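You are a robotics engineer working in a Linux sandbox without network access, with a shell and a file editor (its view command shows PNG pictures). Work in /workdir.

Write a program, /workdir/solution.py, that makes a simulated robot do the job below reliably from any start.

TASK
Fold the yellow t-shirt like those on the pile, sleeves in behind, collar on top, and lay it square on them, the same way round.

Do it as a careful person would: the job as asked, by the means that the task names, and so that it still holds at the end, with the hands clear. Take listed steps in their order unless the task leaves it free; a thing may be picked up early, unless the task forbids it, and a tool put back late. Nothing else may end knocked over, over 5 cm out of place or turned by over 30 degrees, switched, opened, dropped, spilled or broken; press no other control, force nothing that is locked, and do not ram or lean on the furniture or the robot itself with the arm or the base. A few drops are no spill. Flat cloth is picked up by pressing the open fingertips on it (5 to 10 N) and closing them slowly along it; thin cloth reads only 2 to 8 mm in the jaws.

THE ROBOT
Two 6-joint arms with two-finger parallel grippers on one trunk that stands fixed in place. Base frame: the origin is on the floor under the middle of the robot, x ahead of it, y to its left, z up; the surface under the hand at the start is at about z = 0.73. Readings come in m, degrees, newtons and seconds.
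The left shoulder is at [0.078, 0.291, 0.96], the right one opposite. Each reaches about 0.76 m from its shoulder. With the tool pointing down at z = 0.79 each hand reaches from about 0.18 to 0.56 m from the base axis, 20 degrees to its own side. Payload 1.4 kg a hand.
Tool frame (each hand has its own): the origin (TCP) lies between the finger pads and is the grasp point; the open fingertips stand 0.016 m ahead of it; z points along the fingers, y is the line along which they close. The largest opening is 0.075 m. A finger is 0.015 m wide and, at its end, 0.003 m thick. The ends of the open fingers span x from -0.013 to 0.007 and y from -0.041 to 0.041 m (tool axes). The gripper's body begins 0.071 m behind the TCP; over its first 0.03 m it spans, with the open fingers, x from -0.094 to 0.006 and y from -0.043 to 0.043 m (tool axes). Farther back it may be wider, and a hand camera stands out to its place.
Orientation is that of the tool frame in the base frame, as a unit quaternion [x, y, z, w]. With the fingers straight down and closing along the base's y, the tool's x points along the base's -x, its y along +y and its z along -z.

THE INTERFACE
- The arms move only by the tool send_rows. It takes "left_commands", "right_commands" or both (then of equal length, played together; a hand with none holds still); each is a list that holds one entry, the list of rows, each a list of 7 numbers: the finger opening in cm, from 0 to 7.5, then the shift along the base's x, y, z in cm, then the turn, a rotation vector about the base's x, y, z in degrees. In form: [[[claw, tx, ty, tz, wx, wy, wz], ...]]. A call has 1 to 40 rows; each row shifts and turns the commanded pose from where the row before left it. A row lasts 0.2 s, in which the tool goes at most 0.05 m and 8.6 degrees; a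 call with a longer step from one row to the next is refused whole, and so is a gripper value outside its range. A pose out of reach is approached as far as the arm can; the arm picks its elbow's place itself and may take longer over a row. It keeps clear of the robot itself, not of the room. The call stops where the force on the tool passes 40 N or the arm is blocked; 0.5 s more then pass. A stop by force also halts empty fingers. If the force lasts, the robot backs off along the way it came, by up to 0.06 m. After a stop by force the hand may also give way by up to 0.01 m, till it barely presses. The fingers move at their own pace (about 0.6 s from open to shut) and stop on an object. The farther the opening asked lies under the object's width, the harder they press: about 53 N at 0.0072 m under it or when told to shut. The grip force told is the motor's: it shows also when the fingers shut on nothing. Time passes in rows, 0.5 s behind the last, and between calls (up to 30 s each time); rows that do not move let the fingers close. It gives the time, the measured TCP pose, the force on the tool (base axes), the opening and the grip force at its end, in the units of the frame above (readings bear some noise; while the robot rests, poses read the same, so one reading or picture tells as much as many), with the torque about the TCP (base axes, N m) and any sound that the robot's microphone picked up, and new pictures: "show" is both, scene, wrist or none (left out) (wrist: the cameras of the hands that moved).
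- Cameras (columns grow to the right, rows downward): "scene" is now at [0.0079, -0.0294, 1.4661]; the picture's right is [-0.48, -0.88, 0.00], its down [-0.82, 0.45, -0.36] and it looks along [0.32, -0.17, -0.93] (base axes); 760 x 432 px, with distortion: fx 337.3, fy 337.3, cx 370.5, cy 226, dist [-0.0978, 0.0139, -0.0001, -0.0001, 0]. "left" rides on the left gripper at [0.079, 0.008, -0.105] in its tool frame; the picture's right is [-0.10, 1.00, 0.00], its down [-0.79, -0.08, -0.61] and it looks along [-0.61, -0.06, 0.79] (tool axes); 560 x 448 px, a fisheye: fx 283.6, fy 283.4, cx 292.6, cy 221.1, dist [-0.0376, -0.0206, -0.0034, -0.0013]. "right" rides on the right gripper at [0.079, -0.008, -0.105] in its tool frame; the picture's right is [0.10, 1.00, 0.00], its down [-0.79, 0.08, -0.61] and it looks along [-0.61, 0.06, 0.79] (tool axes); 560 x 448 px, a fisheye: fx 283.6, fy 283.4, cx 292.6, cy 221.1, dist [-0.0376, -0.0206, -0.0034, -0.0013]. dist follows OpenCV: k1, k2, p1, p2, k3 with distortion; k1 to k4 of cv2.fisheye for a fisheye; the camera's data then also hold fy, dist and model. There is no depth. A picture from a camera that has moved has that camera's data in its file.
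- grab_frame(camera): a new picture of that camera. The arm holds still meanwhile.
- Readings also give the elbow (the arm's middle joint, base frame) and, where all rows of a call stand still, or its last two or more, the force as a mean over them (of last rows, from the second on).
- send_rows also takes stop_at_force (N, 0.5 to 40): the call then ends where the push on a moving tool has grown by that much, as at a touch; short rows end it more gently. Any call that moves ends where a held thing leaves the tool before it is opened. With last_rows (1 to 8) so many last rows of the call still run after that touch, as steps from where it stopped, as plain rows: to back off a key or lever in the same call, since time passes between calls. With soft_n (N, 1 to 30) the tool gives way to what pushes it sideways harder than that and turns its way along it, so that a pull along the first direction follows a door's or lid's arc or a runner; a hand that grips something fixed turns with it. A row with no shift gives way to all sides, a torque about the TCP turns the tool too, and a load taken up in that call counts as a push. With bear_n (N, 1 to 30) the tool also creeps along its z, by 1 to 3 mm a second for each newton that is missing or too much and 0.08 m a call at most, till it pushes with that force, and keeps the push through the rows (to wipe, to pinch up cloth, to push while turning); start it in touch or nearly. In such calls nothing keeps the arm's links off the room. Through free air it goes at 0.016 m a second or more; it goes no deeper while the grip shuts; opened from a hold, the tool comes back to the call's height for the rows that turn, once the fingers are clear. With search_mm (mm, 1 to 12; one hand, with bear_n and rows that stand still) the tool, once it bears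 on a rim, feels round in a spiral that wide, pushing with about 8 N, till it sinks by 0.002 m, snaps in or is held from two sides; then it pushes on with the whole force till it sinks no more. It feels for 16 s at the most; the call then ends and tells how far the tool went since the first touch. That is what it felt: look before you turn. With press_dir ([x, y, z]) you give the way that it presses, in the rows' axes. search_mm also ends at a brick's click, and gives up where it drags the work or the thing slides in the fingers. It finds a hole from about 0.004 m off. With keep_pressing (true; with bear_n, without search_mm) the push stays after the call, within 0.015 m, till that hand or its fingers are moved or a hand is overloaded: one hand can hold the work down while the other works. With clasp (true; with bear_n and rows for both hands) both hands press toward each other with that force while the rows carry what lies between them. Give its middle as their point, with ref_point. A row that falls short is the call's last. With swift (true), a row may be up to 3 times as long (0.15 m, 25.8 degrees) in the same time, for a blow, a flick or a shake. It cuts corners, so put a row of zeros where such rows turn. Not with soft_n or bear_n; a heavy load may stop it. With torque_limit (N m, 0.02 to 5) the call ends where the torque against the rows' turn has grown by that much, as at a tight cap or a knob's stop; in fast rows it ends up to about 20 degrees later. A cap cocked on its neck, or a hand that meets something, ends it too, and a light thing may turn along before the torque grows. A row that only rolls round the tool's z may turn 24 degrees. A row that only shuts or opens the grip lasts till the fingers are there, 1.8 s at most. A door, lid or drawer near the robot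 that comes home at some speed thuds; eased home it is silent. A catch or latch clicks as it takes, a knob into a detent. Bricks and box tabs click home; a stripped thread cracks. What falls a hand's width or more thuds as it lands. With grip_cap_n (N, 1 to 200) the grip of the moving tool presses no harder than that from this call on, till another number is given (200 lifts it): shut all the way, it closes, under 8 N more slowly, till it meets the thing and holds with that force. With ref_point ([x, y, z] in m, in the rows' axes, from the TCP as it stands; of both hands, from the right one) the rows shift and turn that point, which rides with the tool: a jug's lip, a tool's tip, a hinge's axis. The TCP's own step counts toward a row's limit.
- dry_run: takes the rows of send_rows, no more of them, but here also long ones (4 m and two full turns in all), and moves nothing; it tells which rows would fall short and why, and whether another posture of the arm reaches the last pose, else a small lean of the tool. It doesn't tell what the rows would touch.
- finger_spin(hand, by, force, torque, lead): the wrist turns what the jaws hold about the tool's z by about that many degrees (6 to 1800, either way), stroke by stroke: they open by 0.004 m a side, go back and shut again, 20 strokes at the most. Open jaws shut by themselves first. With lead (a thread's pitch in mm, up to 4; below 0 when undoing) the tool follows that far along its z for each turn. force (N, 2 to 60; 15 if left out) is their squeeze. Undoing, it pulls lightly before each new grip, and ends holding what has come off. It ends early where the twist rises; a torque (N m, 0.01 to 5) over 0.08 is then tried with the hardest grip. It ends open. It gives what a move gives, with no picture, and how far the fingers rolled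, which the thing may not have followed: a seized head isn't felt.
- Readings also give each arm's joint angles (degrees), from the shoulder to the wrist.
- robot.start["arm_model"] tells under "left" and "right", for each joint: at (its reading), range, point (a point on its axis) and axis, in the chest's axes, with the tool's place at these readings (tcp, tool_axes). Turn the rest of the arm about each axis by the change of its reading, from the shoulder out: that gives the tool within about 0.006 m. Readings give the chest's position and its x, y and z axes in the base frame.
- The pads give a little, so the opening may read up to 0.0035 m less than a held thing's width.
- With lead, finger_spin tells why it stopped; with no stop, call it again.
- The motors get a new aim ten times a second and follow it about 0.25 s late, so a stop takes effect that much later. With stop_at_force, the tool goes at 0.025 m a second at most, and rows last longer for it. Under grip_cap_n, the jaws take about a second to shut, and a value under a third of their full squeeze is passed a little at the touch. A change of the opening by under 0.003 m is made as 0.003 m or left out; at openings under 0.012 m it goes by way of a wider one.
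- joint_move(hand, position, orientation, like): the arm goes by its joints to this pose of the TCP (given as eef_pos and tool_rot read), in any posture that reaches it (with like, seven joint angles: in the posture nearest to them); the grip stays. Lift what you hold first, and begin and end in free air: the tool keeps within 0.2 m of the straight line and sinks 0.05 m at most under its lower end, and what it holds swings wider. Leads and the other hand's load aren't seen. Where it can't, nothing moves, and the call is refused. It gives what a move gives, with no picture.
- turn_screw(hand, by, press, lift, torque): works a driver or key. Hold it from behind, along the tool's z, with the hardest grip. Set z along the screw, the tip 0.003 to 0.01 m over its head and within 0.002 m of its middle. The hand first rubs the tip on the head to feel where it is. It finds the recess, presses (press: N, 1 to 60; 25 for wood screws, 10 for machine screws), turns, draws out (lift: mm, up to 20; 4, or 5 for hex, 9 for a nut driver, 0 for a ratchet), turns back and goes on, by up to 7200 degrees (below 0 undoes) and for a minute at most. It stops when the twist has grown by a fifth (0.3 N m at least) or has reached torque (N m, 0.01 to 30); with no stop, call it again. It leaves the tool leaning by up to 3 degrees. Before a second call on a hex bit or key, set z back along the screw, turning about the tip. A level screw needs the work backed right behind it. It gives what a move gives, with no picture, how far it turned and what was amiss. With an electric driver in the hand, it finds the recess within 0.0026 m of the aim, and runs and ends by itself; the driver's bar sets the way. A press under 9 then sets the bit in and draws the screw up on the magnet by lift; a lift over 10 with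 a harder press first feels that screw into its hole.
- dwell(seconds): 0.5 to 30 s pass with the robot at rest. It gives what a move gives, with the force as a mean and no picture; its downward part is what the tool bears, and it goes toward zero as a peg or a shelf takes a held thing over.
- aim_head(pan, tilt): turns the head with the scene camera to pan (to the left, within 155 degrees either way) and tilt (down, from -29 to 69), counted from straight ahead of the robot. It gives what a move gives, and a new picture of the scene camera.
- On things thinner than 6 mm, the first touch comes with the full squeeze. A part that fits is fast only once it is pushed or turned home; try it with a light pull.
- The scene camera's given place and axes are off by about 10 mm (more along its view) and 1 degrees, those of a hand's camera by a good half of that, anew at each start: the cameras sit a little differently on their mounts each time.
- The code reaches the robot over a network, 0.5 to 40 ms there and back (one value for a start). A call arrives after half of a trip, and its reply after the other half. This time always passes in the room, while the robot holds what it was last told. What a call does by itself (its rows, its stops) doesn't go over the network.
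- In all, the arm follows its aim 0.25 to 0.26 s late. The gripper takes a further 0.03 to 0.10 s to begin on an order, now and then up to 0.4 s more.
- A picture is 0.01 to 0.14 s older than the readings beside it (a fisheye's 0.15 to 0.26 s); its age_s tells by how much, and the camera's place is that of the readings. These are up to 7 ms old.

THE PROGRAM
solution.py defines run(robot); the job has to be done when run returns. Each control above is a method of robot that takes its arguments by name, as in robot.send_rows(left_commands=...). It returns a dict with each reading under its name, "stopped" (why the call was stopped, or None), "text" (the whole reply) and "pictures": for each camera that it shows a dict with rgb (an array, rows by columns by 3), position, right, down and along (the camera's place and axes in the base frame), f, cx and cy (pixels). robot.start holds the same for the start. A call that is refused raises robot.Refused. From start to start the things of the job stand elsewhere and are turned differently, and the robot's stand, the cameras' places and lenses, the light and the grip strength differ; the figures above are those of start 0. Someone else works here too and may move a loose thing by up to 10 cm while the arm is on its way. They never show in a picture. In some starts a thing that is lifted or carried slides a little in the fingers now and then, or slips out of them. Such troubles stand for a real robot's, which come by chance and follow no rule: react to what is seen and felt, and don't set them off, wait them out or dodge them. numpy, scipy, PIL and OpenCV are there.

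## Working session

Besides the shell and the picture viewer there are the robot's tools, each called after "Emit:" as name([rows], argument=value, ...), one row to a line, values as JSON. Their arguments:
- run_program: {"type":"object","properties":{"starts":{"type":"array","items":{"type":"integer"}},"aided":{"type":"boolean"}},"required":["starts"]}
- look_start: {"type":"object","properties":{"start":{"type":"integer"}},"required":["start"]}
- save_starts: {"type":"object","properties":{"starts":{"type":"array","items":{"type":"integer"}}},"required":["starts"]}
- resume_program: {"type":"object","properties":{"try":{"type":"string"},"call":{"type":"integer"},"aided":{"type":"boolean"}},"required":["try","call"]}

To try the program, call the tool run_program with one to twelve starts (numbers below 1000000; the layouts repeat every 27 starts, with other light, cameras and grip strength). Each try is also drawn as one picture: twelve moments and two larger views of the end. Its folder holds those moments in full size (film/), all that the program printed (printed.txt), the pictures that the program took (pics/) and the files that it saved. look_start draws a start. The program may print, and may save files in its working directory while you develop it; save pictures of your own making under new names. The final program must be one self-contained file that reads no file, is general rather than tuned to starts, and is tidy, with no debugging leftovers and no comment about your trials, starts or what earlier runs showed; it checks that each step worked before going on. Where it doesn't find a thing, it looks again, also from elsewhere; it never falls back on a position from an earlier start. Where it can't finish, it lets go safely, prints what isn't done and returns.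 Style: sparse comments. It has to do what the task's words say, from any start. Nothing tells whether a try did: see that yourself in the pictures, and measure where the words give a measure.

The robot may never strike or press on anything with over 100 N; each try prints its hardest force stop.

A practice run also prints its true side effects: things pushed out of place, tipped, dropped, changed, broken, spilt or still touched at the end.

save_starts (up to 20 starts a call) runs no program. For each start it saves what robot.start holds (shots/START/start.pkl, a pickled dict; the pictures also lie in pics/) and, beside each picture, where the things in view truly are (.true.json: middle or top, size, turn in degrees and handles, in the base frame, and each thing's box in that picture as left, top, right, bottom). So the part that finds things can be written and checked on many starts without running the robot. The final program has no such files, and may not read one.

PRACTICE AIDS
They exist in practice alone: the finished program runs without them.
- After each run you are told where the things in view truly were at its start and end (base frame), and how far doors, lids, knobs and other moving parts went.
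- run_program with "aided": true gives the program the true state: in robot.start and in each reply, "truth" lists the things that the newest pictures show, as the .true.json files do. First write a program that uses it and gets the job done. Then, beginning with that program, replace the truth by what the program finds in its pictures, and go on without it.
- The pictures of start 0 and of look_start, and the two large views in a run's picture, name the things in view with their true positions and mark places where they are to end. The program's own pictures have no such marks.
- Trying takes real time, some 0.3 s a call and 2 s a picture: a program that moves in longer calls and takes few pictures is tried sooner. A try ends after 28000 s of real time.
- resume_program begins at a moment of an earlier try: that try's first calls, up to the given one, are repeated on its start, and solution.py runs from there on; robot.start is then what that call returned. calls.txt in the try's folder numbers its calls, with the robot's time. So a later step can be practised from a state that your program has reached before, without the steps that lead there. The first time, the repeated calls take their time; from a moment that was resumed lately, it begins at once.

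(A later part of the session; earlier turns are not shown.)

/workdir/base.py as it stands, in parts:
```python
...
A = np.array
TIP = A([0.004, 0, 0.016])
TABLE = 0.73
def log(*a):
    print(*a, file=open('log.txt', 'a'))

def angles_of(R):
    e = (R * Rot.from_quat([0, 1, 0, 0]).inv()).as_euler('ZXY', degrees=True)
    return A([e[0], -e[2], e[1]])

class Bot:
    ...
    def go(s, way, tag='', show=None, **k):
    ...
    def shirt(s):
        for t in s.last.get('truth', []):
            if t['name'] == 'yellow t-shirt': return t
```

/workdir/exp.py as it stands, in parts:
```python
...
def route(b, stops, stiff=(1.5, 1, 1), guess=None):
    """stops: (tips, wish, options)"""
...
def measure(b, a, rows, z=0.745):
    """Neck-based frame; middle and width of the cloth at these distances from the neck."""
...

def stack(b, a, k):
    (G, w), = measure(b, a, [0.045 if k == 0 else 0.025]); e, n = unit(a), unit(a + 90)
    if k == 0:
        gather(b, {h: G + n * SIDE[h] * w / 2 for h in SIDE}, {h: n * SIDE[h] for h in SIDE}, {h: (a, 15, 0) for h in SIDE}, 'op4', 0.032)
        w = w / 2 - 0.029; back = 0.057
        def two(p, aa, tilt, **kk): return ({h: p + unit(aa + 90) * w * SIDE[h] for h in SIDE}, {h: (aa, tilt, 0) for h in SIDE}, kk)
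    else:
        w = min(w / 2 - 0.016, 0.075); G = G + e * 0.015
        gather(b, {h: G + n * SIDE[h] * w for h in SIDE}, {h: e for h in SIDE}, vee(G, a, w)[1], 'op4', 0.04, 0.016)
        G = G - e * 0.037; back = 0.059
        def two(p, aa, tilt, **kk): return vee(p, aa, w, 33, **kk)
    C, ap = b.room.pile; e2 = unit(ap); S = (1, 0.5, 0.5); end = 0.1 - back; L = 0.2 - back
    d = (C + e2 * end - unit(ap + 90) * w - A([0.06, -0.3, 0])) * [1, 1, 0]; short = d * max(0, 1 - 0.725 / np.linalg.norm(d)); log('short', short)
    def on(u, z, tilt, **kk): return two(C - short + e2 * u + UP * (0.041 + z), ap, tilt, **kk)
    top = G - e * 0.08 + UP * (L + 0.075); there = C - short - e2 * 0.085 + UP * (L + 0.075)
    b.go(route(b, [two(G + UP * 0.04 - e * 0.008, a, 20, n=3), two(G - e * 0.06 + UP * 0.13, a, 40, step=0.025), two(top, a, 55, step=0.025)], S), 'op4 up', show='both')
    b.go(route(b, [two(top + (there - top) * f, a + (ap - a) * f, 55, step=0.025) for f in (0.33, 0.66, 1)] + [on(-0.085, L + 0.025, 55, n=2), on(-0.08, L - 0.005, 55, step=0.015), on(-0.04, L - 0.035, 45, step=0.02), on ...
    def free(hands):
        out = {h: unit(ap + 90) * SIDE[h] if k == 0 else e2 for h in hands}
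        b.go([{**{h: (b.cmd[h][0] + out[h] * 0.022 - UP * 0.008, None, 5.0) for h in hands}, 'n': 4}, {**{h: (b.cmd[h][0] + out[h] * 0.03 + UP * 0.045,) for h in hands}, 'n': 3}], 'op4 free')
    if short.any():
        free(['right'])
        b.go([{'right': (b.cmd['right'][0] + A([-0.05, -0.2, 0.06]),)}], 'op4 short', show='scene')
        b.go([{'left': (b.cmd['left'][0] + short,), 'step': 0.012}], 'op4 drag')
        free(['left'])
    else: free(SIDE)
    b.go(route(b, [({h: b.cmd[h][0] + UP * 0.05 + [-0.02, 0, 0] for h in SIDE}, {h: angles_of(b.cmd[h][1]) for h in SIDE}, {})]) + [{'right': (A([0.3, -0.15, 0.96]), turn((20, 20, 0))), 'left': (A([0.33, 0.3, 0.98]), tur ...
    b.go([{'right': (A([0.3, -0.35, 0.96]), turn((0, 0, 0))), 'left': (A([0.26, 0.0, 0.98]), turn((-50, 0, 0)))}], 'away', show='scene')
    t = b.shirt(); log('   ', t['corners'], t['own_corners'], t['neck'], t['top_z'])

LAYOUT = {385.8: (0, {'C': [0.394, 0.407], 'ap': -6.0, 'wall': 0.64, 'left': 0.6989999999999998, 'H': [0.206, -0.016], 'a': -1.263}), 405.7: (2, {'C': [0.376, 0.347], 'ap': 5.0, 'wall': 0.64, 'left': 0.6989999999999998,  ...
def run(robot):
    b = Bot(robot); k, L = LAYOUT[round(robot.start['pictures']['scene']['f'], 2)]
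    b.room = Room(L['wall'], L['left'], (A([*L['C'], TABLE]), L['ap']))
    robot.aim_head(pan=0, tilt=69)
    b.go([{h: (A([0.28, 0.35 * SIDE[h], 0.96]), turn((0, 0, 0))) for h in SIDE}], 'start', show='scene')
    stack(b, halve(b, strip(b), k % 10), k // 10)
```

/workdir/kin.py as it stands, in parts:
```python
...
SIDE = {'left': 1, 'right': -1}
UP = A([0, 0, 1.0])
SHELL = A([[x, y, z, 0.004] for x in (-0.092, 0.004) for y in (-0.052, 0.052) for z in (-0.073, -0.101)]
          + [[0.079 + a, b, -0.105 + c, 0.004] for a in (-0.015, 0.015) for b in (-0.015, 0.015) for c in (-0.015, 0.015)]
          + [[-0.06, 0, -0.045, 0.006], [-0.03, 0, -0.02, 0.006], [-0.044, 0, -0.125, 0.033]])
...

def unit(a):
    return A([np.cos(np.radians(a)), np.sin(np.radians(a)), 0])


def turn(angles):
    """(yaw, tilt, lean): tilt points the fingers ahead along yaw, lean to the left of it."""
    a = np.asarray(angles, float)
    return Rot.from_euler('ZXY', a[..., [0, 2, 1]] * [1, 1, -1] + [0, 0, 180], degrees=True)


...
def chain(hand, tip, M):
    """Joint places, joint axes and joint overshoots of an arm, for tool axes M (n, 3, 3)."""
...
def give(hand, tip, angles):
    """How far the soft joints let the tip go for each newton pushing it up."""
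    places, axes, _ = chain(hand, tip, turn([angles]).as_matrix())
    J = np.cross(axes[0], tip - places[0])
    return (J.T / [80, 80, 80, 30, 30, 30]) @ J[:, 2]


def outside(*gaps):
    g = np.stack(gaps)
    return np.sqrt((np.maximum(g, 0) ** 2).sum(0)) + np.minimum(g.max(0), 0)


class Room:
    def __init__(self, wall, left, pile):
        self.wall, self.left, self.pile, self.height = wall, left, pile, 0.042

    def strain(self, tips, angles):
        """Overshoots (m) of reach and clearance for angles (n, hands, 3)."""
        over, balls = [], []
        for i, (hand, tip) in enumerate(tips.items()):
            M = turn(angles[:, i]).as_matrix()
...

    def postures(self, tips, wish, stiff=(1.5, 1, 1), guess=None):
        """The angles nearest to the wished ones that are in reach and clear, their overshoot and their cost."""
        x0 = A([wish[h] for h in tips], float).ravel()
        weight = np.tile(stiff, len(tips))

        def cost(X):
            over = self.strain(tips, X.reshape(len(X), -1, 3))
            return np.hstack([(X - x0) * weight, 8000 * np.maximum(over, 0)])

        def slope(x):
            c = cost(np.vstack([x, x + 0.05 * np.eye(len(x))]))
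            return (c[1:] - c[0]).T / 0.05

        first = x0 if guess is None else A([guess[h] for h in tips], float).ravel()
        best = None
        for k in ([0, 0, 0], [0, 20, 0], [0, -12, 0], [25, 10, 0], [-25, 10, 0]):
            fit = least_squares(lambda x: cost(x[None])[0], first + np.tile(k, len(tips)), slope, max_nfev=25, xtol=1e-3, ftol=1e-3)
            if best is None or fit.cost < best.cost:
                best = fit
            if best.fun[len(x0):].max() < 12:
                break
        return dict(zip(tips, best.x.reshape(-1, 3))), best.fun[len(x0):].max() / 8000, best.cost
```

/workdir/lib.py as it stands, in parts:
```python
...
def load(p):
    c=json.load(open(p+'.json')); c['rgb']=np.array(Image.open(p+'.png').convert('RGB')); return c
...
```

```bash
cd /workdir && cat > fit3.py <<'E'
import pickle,collections,numpy as np
exec(open('base.py').read()); exec(open('kin.py').read())
from scipy.optimize import least_squares
free,edge,body,bfree=pickle.load(open('v/col.pkl','rb'))
def frames(hand,tip,ang):
    M=turn(ang).as_matrix(); pl,ax,_=chain(hand,tip,M); el,fo,wr=pl[:,2],pl[:,3],pl[:,4]
    d=(el-fo)/0.2521; ac=ax[:,2]; out=ax[:,4]; z=M[...,2]
    F=[(tip-M@TIP,M),(wr,np.stack([out,np.cross(z,out),z],2)),(wr,np.stack([out,ac,(fo-wr)/0.0739],2)),(fo,np.stack([d,ac,np.cross(ac,d)],2))]
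    return np.stack([f[0] for f in F],1),np.stack([f[1] for f in F],1)
def gather(S): return {h:frames(h,A([s[0][h] for s in S]),A([s[1][h] for s in S])) for h in SIDE}
B0=[(0,-0.065,0.025,-0.086,0.025),(0,-0.065,-0.025,-0.086,0.025),(0,-0.02,0.025,-0.086,0.025),(0,-0.02,-0.025,-0.086,0.025),(0,-0.044,0,-0.125,0.03),(0,0.079,0,-0.105,0.02),(0,0.035,0,-0.115,0.008),(0,-0.02,0,-0.035,0.02),
    (2,0,0,0,0.035),(2,0.064,0,0,0.036),(2,0.06,0,0.04,0.025),(2,0,0.015,0.074,0.036),(2,0,-0.015,0.074,0.036),
    (3,0.05,0,0,0.03),(3,0.09,0,0.02,0.035),(3,0.13,0,0.035,0.038),(3,0.17,0,0.04,0.04),(3,0.21,0,0.04,0.04),(3,0.252,0,0,0.05)]
L=A([b[0] for b in B0]); p0=A([b[1:] for b in B0])
def gap(G,p,jac=False):
    p=p.reshape(-1,4); X={h:G[h][0][:,L]+np.einsum('nkij,kj->nki',G[h][1][:,L],p[:,:3]) for h in SIDE}
    D=X['left'][:,:,None]-X['right'][:,None]; n=np.linalg.norm(D,axis=3); g=(n-p[:,3,None]-p[:,3]).reshape(len(D),-1); a=g.argmin(1); r=np.arange(len(D)); i,j=divmod(a,len(p))
    if not jac: return g[r,a],i,j
    u=D[r,i,j]/n[r,i,j,None]; J=np.zeros((len(D),len(p),4))
    J[r,i,:3]+=np.einsum('ni,nij->nj',u,G['left'][1][r,L[i]]); J[r,j,:3]-=np.einsum('ni,nij->nj',u,G['right'][1][r,L[j]]); J[r,i,3]-=1; J[r,j,3]-=1
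    return g[r,a],J.reshape(len(D),-1)
F,E=gather(free),gather(edge); W=0.25
def res(p): return np.r_[np.minimum(gap(F,p)[0],0),gap(E,p)[0],(p-p0.ravel())*W]
def jac(p):
    g,J=gap(F,p,True); return np.vstack([J*(g<0)[:,None],gap(E,p,True)[1],np.eye(len(p))*W])
p=least_squares(res,p0.ravel(),jac,loss='soft_l1',f_scale=0.004,max_nfev=200).x
print(np.c_[L,p.reshape(-1,4)].round(3).tolist())
g,i,j=gap(E,p); K=A([e[2] for e in edge]); C=A([e[3] for e in edge])
for k in range(3): print(k,np.percentile(g[K==k],[0,3,10,50,90,97,100]).round(3),[np.median(g[(K==k)&(C==c)]).round(4) for c in (0.4,4)],collections.Counter(tuple(sorted((int(a),int(b)))) for a,b in zip(i[K==k],j[K==k])).most_common(7))
print('free',np.percentile(gap(F,p)[0],[0,1,5,10]).round(3))
T=[({'left':A([0.288,0.02,0.801]),'right':A([0.572,-0.02,0.801])},{'left':(-3,-4,-1),'right':(-2,37,0)}),({'left':A([0.234,0.09,0.81]),'right':A([0.51,0.042,0.814])},{'left':(4,-11,0),'right':(8,35,0)}),
({'left':A([0.32,0.391,0.944]),'right':A([0.274,0.237,0.952])},{'left':(-18,54,0),'right':(-6,54,21)}),({'left':A([0.239,0.071,0.758]),'right':A([0.564,0.057,0.754])},{'left':(-1,-4,0),'right':(0,42,0)})]
print(gap(gather(T),p))
E
python3 fit3.py
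```

```text
[[0.0, -0.085, 0.052, -0.084, 0.004], [0.0, -0.058, -0.025, -0.096, 0.004], [0.0, -0.022, 0.023, -0.083, 0.017], [0.0, -0.018, -0.012, -0.084, 0.022], [0.0, -0.049, -0.004, -0.137, 0.026], [0.0, 0.083, 0.003, -0.136, 0.006], [0.0, 0.043, -0.005, -0.119, 0.007], [0.0, -0.018, 0.001, -0.031, 0.011], [2.0, 0.005, -0.001, 0.009, 0.031], [2.0, 0.07, -0.0, 0.021, 0.032], [2.0, 0.074, 0.0, -0.009, 0.03], [2.0, 0.012, -0.001, 0.078, 0.037], [2.0, 0.009, -0.0, 0.056, 0.045], [3.0, 0.008, -0.001, -0.001, 0.044], [3.0, 0.049, 0.0, -0.001, 0.03], [3.0, 0.13, 0.0, 0.035, 0.038], [3.0, 0.17, -0.0, 0.04, 0.04], [3.0, 0.21, 0.0, 0.04, 0.04], [3.0, 0.252, 0.0, -0.0, 0.05]]
0 [-0.007 -0.004 -0.003 -0.     0.003  0.004  0.01 ] [np.float64(0.0002), np.float64(-0.0003)] [((9, 13), 168), ((9, 12), 122), ((8, 9), 35), ((11, 14), 21), ((9, 14), 21), ((10, 12), 20), ((11, 13), 16)]
1 [-0.007 -0.006 -0.005  0.001  0.007  0.008  0.009] [np.float64(0.0023), np.float64(0.0008)] [((10, 10), 40), ((9, 12), 6), ((9, 10), 4), ((10, 12), 4), ((8, 10), 1), ((4, 10), 1)]
2 [-0.008 -0.006 -0.004  0.     0.005  0.007  0.013] [np.float64(0.0001), np.float64(0.0008)] [((10, 10), 154), ((9, 10), 34), ((8, 10), 28), ((9, 12), 27), ((10, 12), 24), ((9, 13), 6), ((5, 10), 4)]
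free [-0.008 -0.003  0.     0.003]
(array([-0.00074144,  0.00675852,  0.05395214,  0.01244217]), array([ 9,  9, 14,  9]), array([13, 12, 10, 14]))
```

```bash
cd /workdir && cat runs/018_start14/calls.txt | tr '\n' ';'; echo; cat runs/018_start9/calls.txt | tr '\n' ';'; grep -A1 "op3 park\|op2 park" runs/018_start9/log.txt | cut -c1-260; cat > fit4.py <<'E'
import pickle,collections,numpy as np
exec(open('base.py').read()); exec(open('kin.py').read())
free,edge,body,bfree=pickle.load(open('v/col.pkl','rb'))
for e in sorted(body,key=lambda e:e[1][e[4]][0]*SIDE[e[4]])[::14]:
    h=e[4]; tip=e[0][h]; M=turn(e[1][h]).as_matrix(); cam=tip+M@(A([0.079,0,-0.105])-TIP); P=tip+(SHELL[:8,:3]-TIP)@M.T; p=P[P[:,0].argmin()]
    print(h[0],tip.round(3),(e[1][h]*[SIDE[h],1,SIDE[h]]).round(),'cam',cam.round(3),'body',p.round(3))
E
python3 fit4.py
```

```text
1 1.2 s aim_head;2 3.2 s send_rows;3 20.7 s send_rows;4 24.0 s send_rows;5 26.9 s send_rows;6 30.1 s send_rows;7 31.8 s send_rows;8 34.6 s send_rows;9 38.3 s send_rows;10 41.6 s send_rows;11 44.9 s send_rows;12 48.1 s send_rows;13 49.8 s send_rows;14 52.9 s send_rows;15 57.2 s send_rows;16 61.0 s send_rows;17 63.6 s send_rows;18 67.5 s send_rows;19 69.2 s send_rows;20 73.0 s send_rows;21 75.9 s send_rows;22 78.0 s send_rows;23 80.8 s send_rows;24 84.2 s send_rows;25 89.6 s send_rows;26 92.4 s send_rows;27 93.5 s send_rows;28 97.0 s send_rows;
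1 1.3 s aim_head;2 3.3 s send_rows;3 22.7 s send_rows;4 26.5 s send_rows;5 29.7 s send_rows;6 33.0 s send_rows;7 34.8 s send_rows;8 37.8 s send_rows;9 41.8 s send_rows;10 45.2 s send_rows;11 46.8 s send_rows;12 50.0 s send_rows;13 53.5 s send_rows;14 56.7 s send_rows;15 58.5 s send_rows;16 59.2 s send_rows;17 60.3 s send_rows;18 61.7 s send_rows;19 63.1 s send_rows;20 64.7 s send_rows;21 66.1 s send_rows;22 69.2 s send_rows;23 73.7 s send_rows;24 77.1 s send_rows;25 79.3 s send_rows;26 82.9 s send_rows;27 84.7 s send_rows;28 88.4 s send_rows;29 91.8 s send_rows;30 93.9 s send_rows;31 96.7 s send_rows;32 100.5 s send_rows;33 108.3 s send_rows;34 111.2 s send_rows;35 112.9 s send_rows;36 114.0 s send_rows;37 116.0 s send_rows;38 118.3 s send_rows;39 120.5 s send_rows;op2 park   r362 t59.2 | l 0.279 -0.126 0.803 (4 -5 -1) e[  -1 -426 -157] Fz -0 g 30.0/0 | r 0.578 -0.144 0.803 (3 37 2) e[ 298  156 -157] Fz -2 g 30.0/0
    ! left hand out of reach, approached as far as the arm can: row 1 (row 1: the arm would meet the other arm; short by 0.01 m and 0.0 degrees)
--
op3 park   r487 t88.4 | l 0.281 0.344 0.968 (0 1 0) e[ 1 -6  8] Fz -3 g 29.6/0 | r 0.274 -0.298 0.961 (1 0 0) e[-6  2  1] Fz -1 g 30.4/0
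    [[0.331, -0.137, 0.742], [0.505, -0.123, 0.746], [0.486, 0.06, 0.746], [0.317, 0.028, 0.732]] [[0.328, -0.026, 0.731], [0.338, -0.077, 0.731], [0.457, -0.083, 0.731], [0.448, -0.047, 0.731]] [0.509, -0.041, 0.732] 0.771
l [ 0.129 -0.014  0.859] [-100.   -2.   -5.] cam [0.152 0.053 0.983] body [ 0.068 -0.105  0.948]
r [ 0.209 -0.19   0.735] [-95.  24. -12.] cam [ 0.237 -0.306  0.814] body [ 0.179 -0.229  0.826]
r [ 0.22  -0.273  0.735] [-90. -14.  -7.] cam [ 0.237 -0.316  0.87 ] body [ 0.176 -0.158  0.804]
l [0.182 0.258 0.879] [-86.  -4.  15.] cam [0.145 0.321 1.001] body [0.103 0.243 0.978]
r [ 0.229 -0.112  0.735] [-80. -10.   4.] cam [ 0.211 -0.162  0.867] body [ 0.174 -0.081  0.846]
r [0.216 0.045 0.838] [-73.  33.   6.] cam [ 0.173 -0.076  0.9  ] body [0.139 0.003 0.931]
l [0.13  0.033 0.857] [-71.   6. -14.] cam [0.127 0.125 0.966] body [0.099 0.033 0.955]
l [0.207 0.197 0.813] [-68.  18. -13.] cam [0.186 0.306 0.903] body [0.168 0.211 0.907]
r [ 0.237 -0.024  0.735] [-66.  10.   8.] cam [ 0.184 -0.104  0.84 ] body [ 0.166 -0.014  0.841]
l [0.202 0.095 0.767] [-63.  -4. -14.] cam [0.199 0.169 0.888] body [0.18  0.077 0.866]
l [0.227 0.048 0.735] [-61.  31. -12.] cam [0.177 0.165 0.799] body [0.172 0.086 0.844]
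r [ 0.227 -0.14   0.735] [-55.   8.  -1.] cam [ 0.177 -0.216  0.845] body [ 0.178 -0.125  0.852]
r [0.205 0.026 0.735] [-53. -11.  -2.] cam [ 0.178 -0.018  0.868] body [0.177 0.069 0.825]
l [ 0.241 -0.078  0.792] [-51.  29. -10.] cam [0.172 0.026 0.86 ] body [ 0.18  -0.055  0.902]
l [0.22  0.147 0.81 ] [-47.  17.   5.] cam [0.141 0.219 0.904] body [0.152 0.13  0.917]
l [0.252 0.154 0.735] [-44.  13.  -3.] cam [0.183 0.227 0.836] body [0.201 0.139 0.851]
l [0.206 0.008 0.758] [-40.  -5.   6.] cam [0.148 0.039 0.884] body [ 0.172 -0.047  0.868]
r [ 0.228 -0.248  0.843] [-36.  30.   4.] cam [ 0.124 -0.318  0.911] body [ 0.146 -0.235  0.941]
l [0.18  0.369 0.869] [-31.  33.  -2.] cam [0.07  0.437 0.929] body [0.1   0.36  0.968]
l [0.181 0.195 0.851] [-23. -18.   7.] cam [0.143 0.192 0.988] body [0.182 0.127 0.928]
r [ 0.17  -0.251  0.765] [-15. -16. -13.] cam [ 0.14  -0.29   0.898] body [ 0.185 -0.214  0.86 ]
l [0.18  0.24  0.805] [ -8. -15. -12.] cam [0.143 0.274 0.938] body [0.198 0.204 0.9  ]
r [ 0.165 -0.177  0.779] [  0. -18.  10.] cam [ 0.13  -0.153  0.915] body [ 0.192 -0.214  0.872]
l [0.23  0.251 0.825] [ 7. 17.  2.] cam [0.125 0.236 0.919] body [0.191 0.296 0.938]
l [0.216 0.329 0.812] [ 15.  -1. -14.] cam [0.138 0.339 0.931] body [0.197 0.405 0.913]
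r [0.274 0.026 0.735] [24.  7. -3.] cam [0.19  0.057 0.845] body [ 0.237 -0.021  0.848]
l [0.218 0.331 0.862] [30.  9.  6.] cam [0.143 0.275 0.97 ] body [0.183 0.356 0.983]
r [ 0.189 -0.345  0.844] [ 36. -22.  10.] cam [ 0.183 -0.312  0.982] body [ 0.194 -0.395  0.934]
r [ 0.189 -0.367  0.859] [39. -9. -0.] cam [ 0.146 -0.332  0.99 ] body [ 0.167 -0.416  0.947]
```

```bash
cd /workdir && cp kin.py kin_018.py && python3 - <<'E'
t=open('kin.py').read()
a=t.index('BALLS ='); b=t.index('def unit')
t=t[:a]+'''HAND_BALLS = A([[-0.06, -0.025, -0.09, 0.022], [-0.06, 0.025, -0.09, 0.022], [-0.02, -0.02, -0.084, 0.022], [-0.02, 0.02, -0.084, 0.022],
                [-0.047, 0, -0.135, 0.027], [0.079, 0, -0.11, 0.018], [0.04, 0, -0.118, 0.008], [-0.02, 0, -0.035, 0.02], [0, 0, 0, 0.015]])
WRIST_BALLS = A([[0.005, 0.009, 0.031], [0.07, 0.021, 0.032], [0.074, -0.009, 0.03], [0.012, 0.078, 0.037], [0.009, 0.056, 0.045]])
FORE_BALLS = A([[0.008, 0, 0.044], [0.049, 0, 0.03], [0.09, 0.02, 0.033], [0.13, 0.035, 0.038], [0.17, 0.04, 0.04], [0.21, 0.04, 0.04], [0.252, 0, 0.05]])


'''+t[b:]
a=t.index('class Room'); b=t.index('    def postures')
t=t[:a]+'''def arm_balls(hand, tip, M):
    """Balls that cover an arm (the last four its upper arm), their radii and the joint overshoots."""
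    places, axes, joints = chain(hand, tip, M)
    shoulder, elbow, fore, wrist = (places[:, i, None] for i in range(1, 5))
    along = (elbow - fore) / 0.2521
    balls = [tip + (HAND_BALLS[:, :3] - TIP) @ M.transpose(0, 2, 1),
             wrist + WRIST_BALLS[:, :1] * axes[:, 4, None] + WRIST_BALLS[:, 1:2] * (fore - wrist) / 0.0739,
             fore + FORE_BALLS[:, :1] * along + FORE_BALLS[:, 1:2] * np.cross(axes[:, 2, None], along),
             shoulder + (elbow - shoulder) * A([[0], [0.25], [0.5], [0.75]])]
    return np.hstack(balls), np.r_[HAND_BALLS[:, 3], WRIST_BALLS[:, 2], FORE_BALLS[:, 2], 0.07, 0.05, 0.045, 0.045], joints


class Room:
    def __init__(self, wall, left, pile):
        self.wall, self.left, self.pile, self.height, self.margin = wall, left, pile, 0.042, 0.018

    def strain(self, tips, angles, sunk=None):
        """Overshoots (m) of reach and clearance for angles (n, hands, 3)."""
        over, arms = [], []
        for i, (hand, tip) in enumerate(tips.items()):
            M = turn(angles[:, i]).as_matrix()
            balls, radii, joints = arm_balls(hand, tip, M)
            arms.append([balls] + ([arm_balls(hand, tip + sunk[hand], M)[0]] if sunk else []))
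            P = np.hstack([tip + (SHELL[:, :3] - TIP) @ M.transpose(0, 2, 1), balls[:, 9:15]])
            x, y, z = P.transpose(2, 0, 1)
            centre, heading = self.pile
            gaps = [np.where(np.arange(P.shape[1]) < 16, z - TABLE, 1), self.wall - x, self.left - y,
                    outside(self.wall - 0.052 - x, abs(z - 0.915) - 0.02),
                    np.minimum(outside(x - 0.163, z - 0.865, 0.79 - z), outside(np.hypot(x - 0.06, abs(y) - 0.3) - 0.068, z - 1.02)),
                    outside(abs((P - centre) @ unit(heading)) - 0.105, abs((P - centre) @ unit(heading + 90)) - 0.095, z - TABLE - self.height)]
            over += [joints, 0.012 - (np.stack(gaps, 1) - np.r_[SHELL[:, 3], radii[9:15] + 0.003]).min(2)]
        if len(arms) == 2:
            gaps = [(np.linalg.norm(a[:, :, None] - b[:, None], axis=3) - radii[:, None] - radii).min((1, 2)) for a, b in zip(*arms)]
            over.append(self.margin - np.min(gaps, 0)[:, None])
        return np.hstack(over)

'''+t[b:].replace("stiff=(1.5, 1, 1), guess=None)","stiff=(1.5, 1, 1), guess=None, sunk=None)").replace("X.reshape(len(X), -1, 3))","X.reshape(len(X), -1, 3), sunk)")
open('kin.py','w').write(t)
E
cat > t1.py <<'E'
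import pickle,numpy as np,time
exec(open('base.py').read()); exec(open('kin.py').read())
free,edge,body,bfree=pickle.load(open('v/col.pkl','rb'))
room=Room(2,2,(A([3,3,0.73]),0))
for k in range(3):
    g=A([0.018-room.strain(e[0],A([[e[1][h] for h in SIDE]]))[0][-1] for e in edge if e[2]==k]); print(k,len(g),np.percentile(g,[0,10,50,90,97,100]).round(3))
g=A([room.strain(e[0],A([[e[1][h] for h in SIDE]]))[0][[8,18]].max() for e in body if e[0][e[4]][0]>0.21]); print('body',len(g),np.percentile(g,[0,3,10,50,90,97,100]).round(3))
print(room.strain({'left':A([0.32,0.391,0.944]),'right':A([0.274,0.237,0.952])},A([[(-18,54,0),(-6,54,21)]])).round(3))
E
python3 t1.py
```

```text
0 456 [-0.017 -0.003  0.001  0.003  0.005  0.015]
1 56 [-0.007 -0.005  0.001  0.006  0.008  0.008]
2 291 [-0.029 -0.005 -0.     0.004  0.007  0.031]
body 216 [-0.018 -0.012 -0.     0.013  0.024  0.032  0.041]
[[-0.265 -0.082 -0.103 -0.134 -0.187 -1.663 -1.483 -1.617 -0.055 -3.557
  -0.004 -0.343 -0.052 -0.057 -0.191 -1.719 -1.688 -1.668  0.021 -3.746
   0.021]]
```

```bash
cd /workdir && python3 - <<'E'
t=open('exp.py').read()
a=t.index('def stack'); b=t.index('LAYOUT =')
t=t[:a]+'''def away(b):
    now = {h: angles_of(b.cmd[h][1]) for h in SIDE}
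    b.go(route(b, [({h: b.cmd[h][0] + UP * 0.04 + [-0.01, -0.1 * (h == 'right'), 0] for h in SIDE}, now, {})]) + [{'right': (A([0.3, -0.15, 0.96]), turn((0, 0, 0))), 'left': (A([0.22, min(0.57, b.room.left - 0.1), 1.0]), turn((45, 0, 0)))}], 'away', show='scene')
    t = b.shirt(); log('   ', t['corners'], t['own_corners'], t['neck'], t['top_z'])

def stack(b, a, back, depth=0.04, up=40):
    (G, w), = measure(b, a, [back]); e, n = unit(a), unit(a + 90)
    gather(b, {h: G + n * SIDE[h] * w / 2 for h in SIDE}, {h: n * SIDE[h] for h in SIDE}, {h: (a, 10, 0) for h in SIDE}, 'op4', depth)
    w = w / 2 - depth + 0.003
    def two(p, aa, tilt, **kk): return ({h: p + unit(aa + 90) * w * SIDE[h] for h in SIDE}, {h: (aa, tilt, 0) for h in SIDE}, kk)
    C, ap = b.room.pile; e2 = unit(ap); S = (1.5, 0.7, 0.5); end = 0.09 - back; L = 0.19 - back
    d = (C + e2 * end - unit(ap + 90) * w - A([0.06, -0.3, 0])) * [1, 1, 0]; short = d * max(0, 1 - 0.725 / np.linalg.norm(d)); log('short', short)
    def on(u, z, tilt, **kk): return two(C - short + e2 * u + UP * (0.041 + z), ap, tilt, **kk)
    top = G + UP * (L + 0.07); there = C - short - e2 * 0.05 + UP * (L + 0.07)
    b.go(route(b, [two(G + UP * 0.04, a, 20, n=3), two(G + UP * 0.1, a, up - 5, step=0.025), two(top, a, up, step=0.025)], S), 'op4 up', show='both')
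    b.go(route(b, [two(top + (there - top) * f, a + (ap - a) * f, up, step=0.025) for f in (0.33, 0.66, 1)], S), 'op4 there', show='both')
    b.go(route(b, [on(-0.05, L - 0.005, up, step=0.015), on((end - 0.05) / 2, L * 0.6, up, step=0.015), on(end - 0.005, 0.035, up - 10, step=0.02), on(end, 0.016, 20, step=0.015)], S), 'op4 down', show='both')
    def free(hands):
        out = {h: unit(ap + 90) * SIDE[h] for h in hands}
        b.go([{**{h: (b.cmd[h][0] + out[h] * 0.024 - UP * 0.004, None, 5.0) for h in hands}, 'n': 4}, {**{h: (b.cmd[h][0] + out[h] * 0.034 + UP * 0.045,) for h in hands}, 'n': 3}], 'op4 free', show='wrist')
    if short.any():
        free(['right'])
        b.go([{'right': (b.cmd['right'][0] + A([-0.05, -0.2, 0.06]),)}], 'op4 short', show='scene')
        b.go([{'left': (b.cmd['left'][0] + short,), 'step': 0.012}], 'op4 drag')
        free(['left'])
    else: free(SIDE)
    away(b)

'''+t[b:]
a=t.index('def run(')
t=t[:a]+'''def run(robot):
    b = Bot(robot); k, L = LAYOUT[round(robot.start['pictures']['scene']['f'], 2)]
    b.room = Room(L['wall'], L['left'], (A([*L['C'], TABLE]), L['ap']))
    b.off = A([-0.0223, -0.0094])
    stack(b, 0.0, 0.095)
'''
open('exp.py','w').write(t)
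E
cat base.py kin.py see.py exp.py > solution.py; python3 -c "import solution"
```

```text
(no output)
```

Emit:
resume_program(try="018_start14", call=20, aided=true)

```text
start 14: the program ran to its end; ended at 105 s after 9 calls; force stops 0; side effects: none; picture: runs/020_start14/film.png
truly, at the start (base frame, m): yellow t-shirt middle [0.385, -0.056, 0.732], its own corners (two of the hem, then the upper outer ends) [[0.176, 0.089, 0.732], [0.184, -0.212, 0.732], [0.492, -0.284, 0.733], [0.48, 0.177, 0.733]], the middle of its top edge [0.565, -0.051, 0.732], 100% lying open; checked towel middle [0.306, -0.441, 0.752], its own corners [[0.275, -0.335, 0.731], [0.234, -0.404, 0.731], [0.371, -0.559, 0.731], [0.386, -0.385, 0.737]], 22% lying open; folded yellow t-shirt middle [0.381, 0.391, 0.76], turned -115.0 degrees; folded yellow t-shirt middle [0.373, 0.398, 0.74], turned -118.0 degrees; teal tray middle [0.572, -0.46, 0.742], turned -90.0 degrees
truly, at the end (base frame, m): yellow t-shirt middle [0.344, 0.359, 0.779], its own corners (two of the hem, then the upper outer ends) [[0.326, 0.266, 0.732], [0.294, 0.278, 0.731], [0.361, 0.338, 0.78], [0.415, 0.449, 0.772]], the middle of its top edge [0.422, 0.357, 0.772], 28% lying open; folded yellow t-shirt middle [0.382, 0.391, 0.76], turned -115.0 degrees; folded yellow t-shirt middle [0.373, 0.398, 0.74], turned -118.0 degrees; checked towel middle [0.306, -0.441, 0.752], its own corners [[0.275, -0.335, 0.731], [0.234, -0.404, 0.731], [0.371, -0.559, 0.731], [0.386, -0.385, 0.737]], 22% lying open
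```

```bash
cd /workdir && cut -c1-200 runs/020_start14/log.txt && cat > sh.py <<'E'
import sys,glob,lib
from PIL import Image, ImageDraw
import numpy as np
run=sys.argv[1]; ims=[]
for pat in sys.argv[2:]:
    for p in sorted(glob.glob(f'runs/{run}/p*{pat}*.png')):
        im=Image.open(p).convert('RGB')
        im=im.crop((60,40,510,400)) if 'scene' in p else im.crop((30,0,530,400)).resize((450,360))
        a=np.array(im).astype(float); im=Image.fromarray(np.clip((a/np.percentile(a,97))**0.8*235,0,255).astype('u1'))
        ImageDraw.Draw(im).text((3,3),p.split('/')[-1],fill='red'); ims.append(im)
c=min(4,len(ims)); W=Image.new('RGB',(450*c,360*((len(ims)+c-1)//c)))
for i,im in enumerate(ims): W.paste(im,(i%c*450,i//c*360))
W.save('v/a.png')
E
python3 sh.py 020_start14 press_left shut_left shut_right up_left up_right up_scene there_left down_left down_right free_left away
```

```text
measure [np.float64(0.194)] 0.191
op4 over   r5 t75.6 | l 0.309 0.075 0.778 (0 9 0) e[1 6 3] Fz 0 g 58.3/0 | r 0.305 -0.106 0.776 (0 9 0) e[-3 -3  1] Fz 1 g 57.6/0
op4 press  r18 t77.8 | l 0.313 0.067 0.741 (0 10 -1) e[11 -4 14] Fz 10 g 58.0/0 | r 0.312 -0.099 0.739 (0 10 0) e[ 8  6 11] Fz 8 g 57.2/0
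op4 shut   r36 t79.8 | l 0.314 0.055 0.744 (0 11 -2) e[12 10 16] Fz 3 g 31.0/0 | r 0.313 -0.088 0.741 (0 10 2) e[ 9 -9 13] Fz 2 g 31.0/0
    ! stopped in row 5 (left hand): the arm was blocked (arm near the other arm); the commanded pose is now the measured one
op4 shut2  r100 t86.0 | l 0.315 0.050 0.744 (0 11 -3) e[ 1 -4  0] Fz 2 g 4.0/18 | r 0.316 -0.083 0.742 (0 11 3) e[3 4 1] Fz 2 g 4.3/54
short [0. 0. 0.]
op4 up     r132 t88.8 | l 0.305 0.048 0.886 (0 25 -8) e[-3  4 -9] Fz -1 g 4.0/17 | r 0.304 -0.081 0.886 (0 25 7) e[-4 -5 -9] Fz -2 g 4.3/54
op4 there  r189 t93.9 | l 0.357 0.466 0.889 (-24 43 11) e[-4 -1 -6] Fz -1 g 4.0/18 | r 0.311 0.347 0.892 (-21 32 49) e[  1 -10  -3] Fz -0 g 4.0/54
op4 down   r235 t97.7 | l 0.399 0.450 0.787 (-24 36 5) e[-3  2  0] Fz 2 g 4.0/17 | r 0.351 0.340 0.799 (-22 24 45) e[-1  1 12] Fz 1 g 4.0/54
op4 free   r280 t101.1 | l 0.412 0.479 0.823 (-24 35 4) e[-4  0 -9] Fz -2 g 50.0/0 | r 0.336 0.306 0.823 (-22 23 44) e[-1 -2 -9] Fz -1 g 49.7/0
away       r286 t104.8 | l 0.219 0.569 0.999 (44 0 0) e[-1 -1 -1] Fz -3 g 50.0/0 | r 0.297 -0.151 0.954 (0 0 0) e[-3 -1 -6] Fz -1 g 49.7/0
    [[0.296, 0.258, 0.742], [0.471, 0.453, 0.79], [0.405, 0.483, 0.772], [0.22, 0.302, 0.747]] [[0.326, 0.266, 0.732], [0.294, 0.278, 0.731], [0.361, 0.338, 0.78], [0.415, 0.449, 0.772]] [0.422, 0.357
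```

View /workdir/v/a.png

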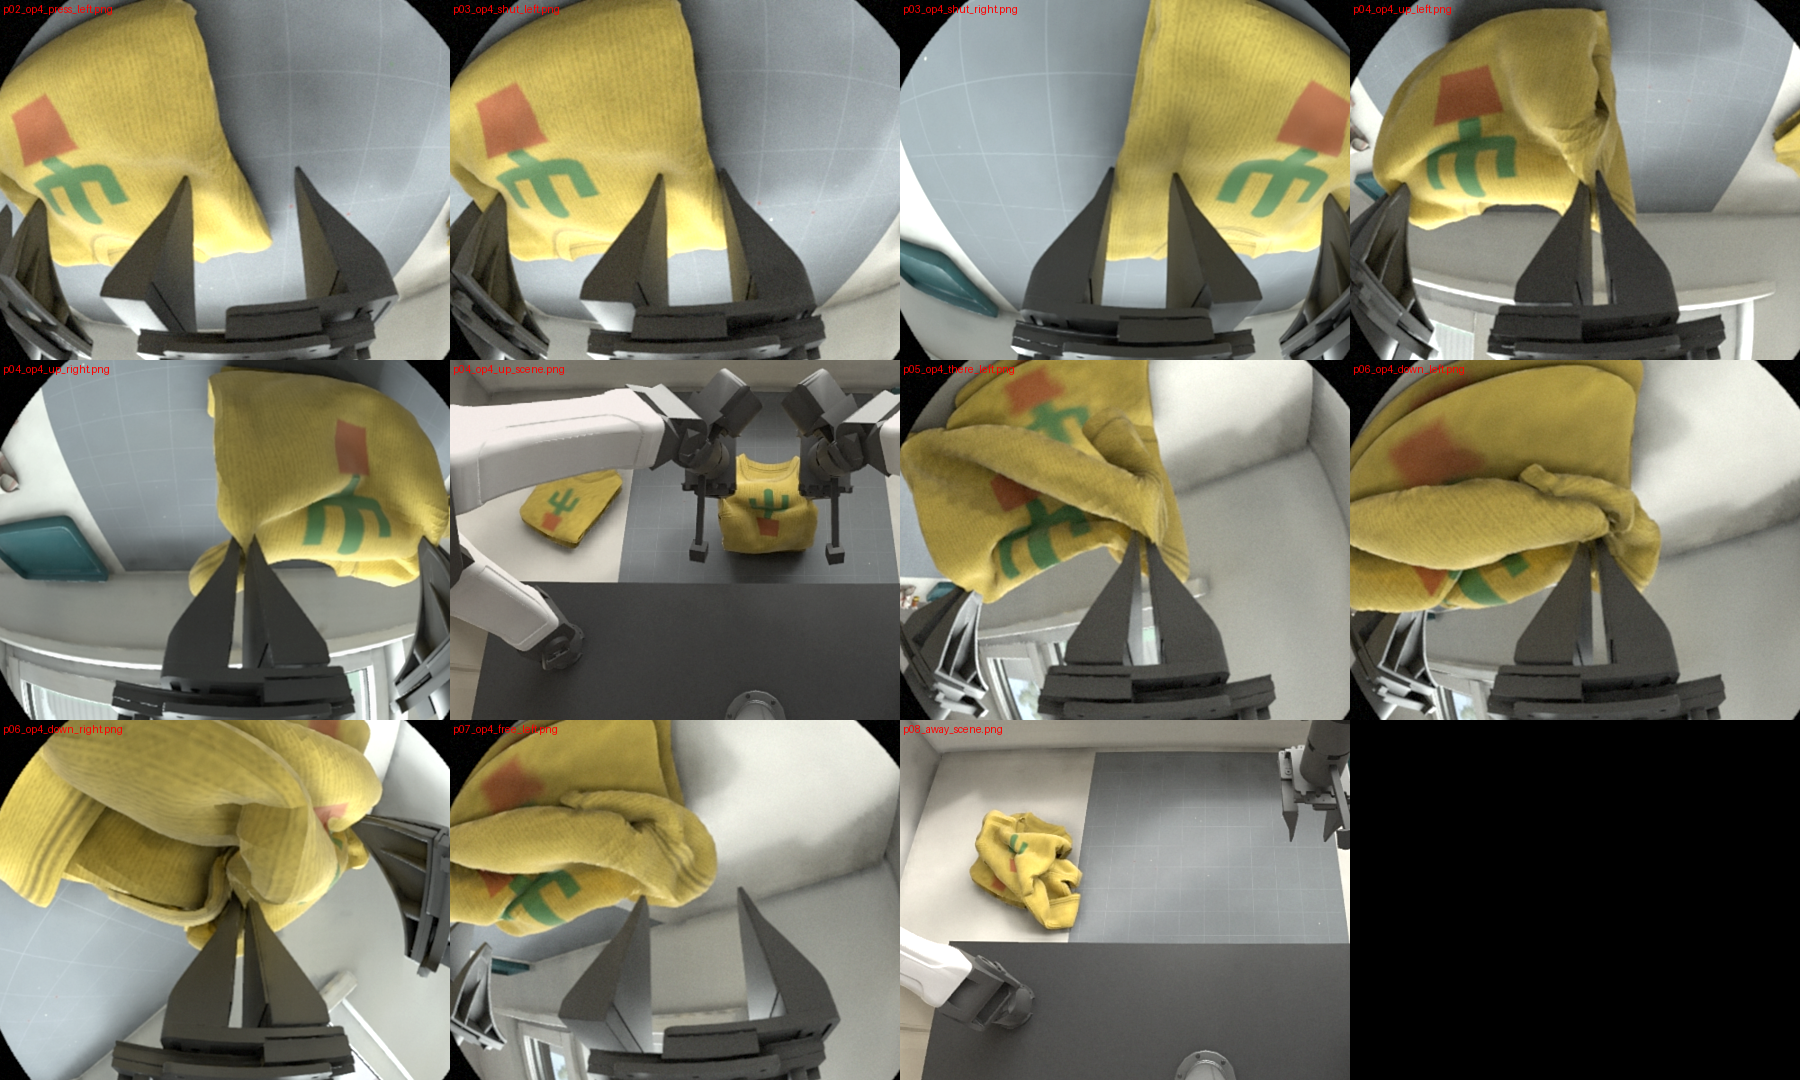

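```bash
cd /workdir && python3 - <<'E'
t=open('exp.py').read()
a=t.index('def gather'); b=t.index('def away')
t=t[:a]+'''def gather(b, E, a, tag, depth=0.035, margin=0.016, force=3, leans=(12, 30), tilt=10):
    """The inner finger comes down depth inside the side edge points E, the outer one sweeps in along the mat."""
    g0 = depth + margin
    def pose(h, g, press=0.0, z=0.0):
        lean = np.interp(g, [0.015, g0], leans[::-1]); out = unit(a + 90) * SIDE[h]; ang = (a, tilt, -lean * SIDE[h])
        p = E[h] + out * (g / 2 * np.cos(np.radians(lean)) - depth) + UP * (0.004 + z + g / 2 * np.sin(np.radians(lean)))
        return p + off[h] - give(h, p, ang) * press, turn(ang), g * 100
    off = {h: 0 for h in E}
    b.go([{h: (pose(h, g0, 0, 0.11)[0] + [0, 0.05 * SIDE[h], 0], *pose(h, g0)[1:]) for h in E}, {h: pose(h, g0, 0, 0.035) for h in E}], tag + ' over', show='wrist')
    off = {h: (b.cmd[h][0] - b.pose(h)[0]) * [0.6, 0.6, 0] for h in E}
    b.go([{**{h: pose(h, g0) for h in E}, 'n': 3}, {**{h: pose(h, g0, force) for h in E}, 'n': 2}], tag + ' press', show='wrist')
    G = np.linspace(g0, 0.016, int((g0 - 0.016) / 0.004) + 1)[1:]
    b.go([{h: pose(h, g, force) for h in E} for g in G[:len(G) * 2 // 3]], tag + ' half', show='wrist')
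    b.go([{h: pose(h, g, force) for h in E} for g in G[len(G) * 2 // 3:]] + [{h: (*pose(h, 0.01, force)[:2], 0) for h in E}], tag + ' shut', show='wrist')

'''+t[b:]
t=t.replace("gather(b, {h: G + n * SIDE[h] * w / 2 for h in SIDE}, {h: n * SIDE[h] for h in SIDE}, {h: (a, 10, 0) for h in SIDE}, 'op4', depth)","gather(b, {h: G + n * SIDE[h] * w / 2 for h in SIDE}, a, 'op4', depth)")
t=t.replace("{h: (aa, tilt, 0) for h in SIDE}, kk)\n    C, ap","{h: (aa, tilt, -30 * SIDE[h]) for h in SIDE}, kk)\n    C, ap")
t=t.replace("'op4 up', show='both')\n","'op4 up', show='both')\n    if STOP: return\n")
t=t.replace("def run(robot)","STOP = True\ndef run(robot)").replace("stack(b, 0.0, 0.095)","stack(b, 0.0, 0.11, 0.04)")
open('exp.py','w').write(t)
E
cat base.py kin.py see.py exp.py > solution.py; python3 -c "import solution"
```

```text
(no output)
```

Emit:
resume_program(try="018_start14", call=20, aided=true)

```text
start 14: the program ran to its end; ended at 86 s after 5 calls; force stops 0; side effects: class tee is still touched; picture: runs/021_start14/film.png
truly, at the start (base frame, m): yellow t-shirt middle [0.385, -0.056, 0.732], its own corners (two of the hem, then the upper outer ends) [[0.176, 0.089, 0.732], [0.184, -0.212, 0.732], [0.492, -0.284, 0.733], [0.48, 0.177, 0.733]], the middle of its top edge [0.565, -0.051, 0.732], 100% lying open; checked towel middle [0.306, -0.441, 0.752], its own corners [[0.275, -0.335, 0.731], [0.234, -0.404, 0.731], [0.371, -0.559, 0.731], [0.386, -0.385, 0.737]], 22% lying open; folded yellow t-shirt middle [0.381, 0.391, 0.76], turned -115.0 degrees; folded yellow t-shirt middle [0.373, 0.398, 0.74], turned -118.0 degrees; teal tray middle [0.572, -0.46, 0.742], turned -90.0 degrees
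truly, at the end (base frame, m): yellow t-shirt middle [0.303, -0.017, 0.853], its own corners (two of the hem, then the upper outer ends) [[0.341, 0.033, 0.805], [0.334, -0.07, 0.821], [0.352, -0.012, 0.838], [0.343, 0.002, 0.826]], the middle of its top edge [0.364, -0.017, 0.833], 20% lying open; folded yellow t-shirt middle [0.381, 0.391, 0.76], turned -115.0 degrees; checked towel middle [0.306, -0.441, 0.752], its own corners [[0.275, -0.335, 0.731], [0.234, -0.404, 0.731], [0.371, -0.559, 0.731], [0.386, -0.385, 0.737]], 22% lying open; folded yellow t-shirt middle [0.373, 0.398, 0.74], turned -118.0 degrees
```

```bash
cd /workdir && cut -c1-200 runs/021_start14/log.txt && python3 sh.py 021_start14 press_left half_left shut_left up_left press_right half_right shut_right up_right
```

```text
measure [np.float64(0.188)] 0.191
op4 over   r5 t75.6 | l 0.296 0.068 0.779 (0 9 -11) e[3 4 4] Fz 1 g 56.2/0 | r 0.294 -0.099 0.779 (0 9 11) e[1 0 4] Fz 2 g 56.2/0
op4 press  r20 t77.7 | l 0.297 0.063 0.742 (0 10 -12) e[10 -3  7] Fz 3 g 56.2/0 | r 0.294 -0.098 0.740 (0 10 12) e[7 4 5] Fz 2 g 56.2/0
op4 half   r53 t80.0 | l 0.295 0.051 0.743 (0 10 -23) e[ 9 -3  8] Fz 6 g 32.0/0 | r 0.294 -0.088 0.739 (0 10 22) e[7 2 4] Fz 2 g 32.4/0
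op4 shut   r92 t82.7 | l 0.297 0.035 0.746 (-1 11 -32) e[11 -9 16] Fz 7 g 6.5/12 | r 0.294 -0.075 0.741 (0 10 30) e[ 7  5 10] Fz 8 g 7.6/15
short [0. 0. 0.]
op4 up     r131 t85.7 | l 0.295 0.041 0.880 (0 38 -30) e[2 2 0] Fz 0 g 5.8/9 | r 0.294 -0.074 0.879 (0 38 29) e[ 1  0 -1] Fz 0 g 7.2/13
```

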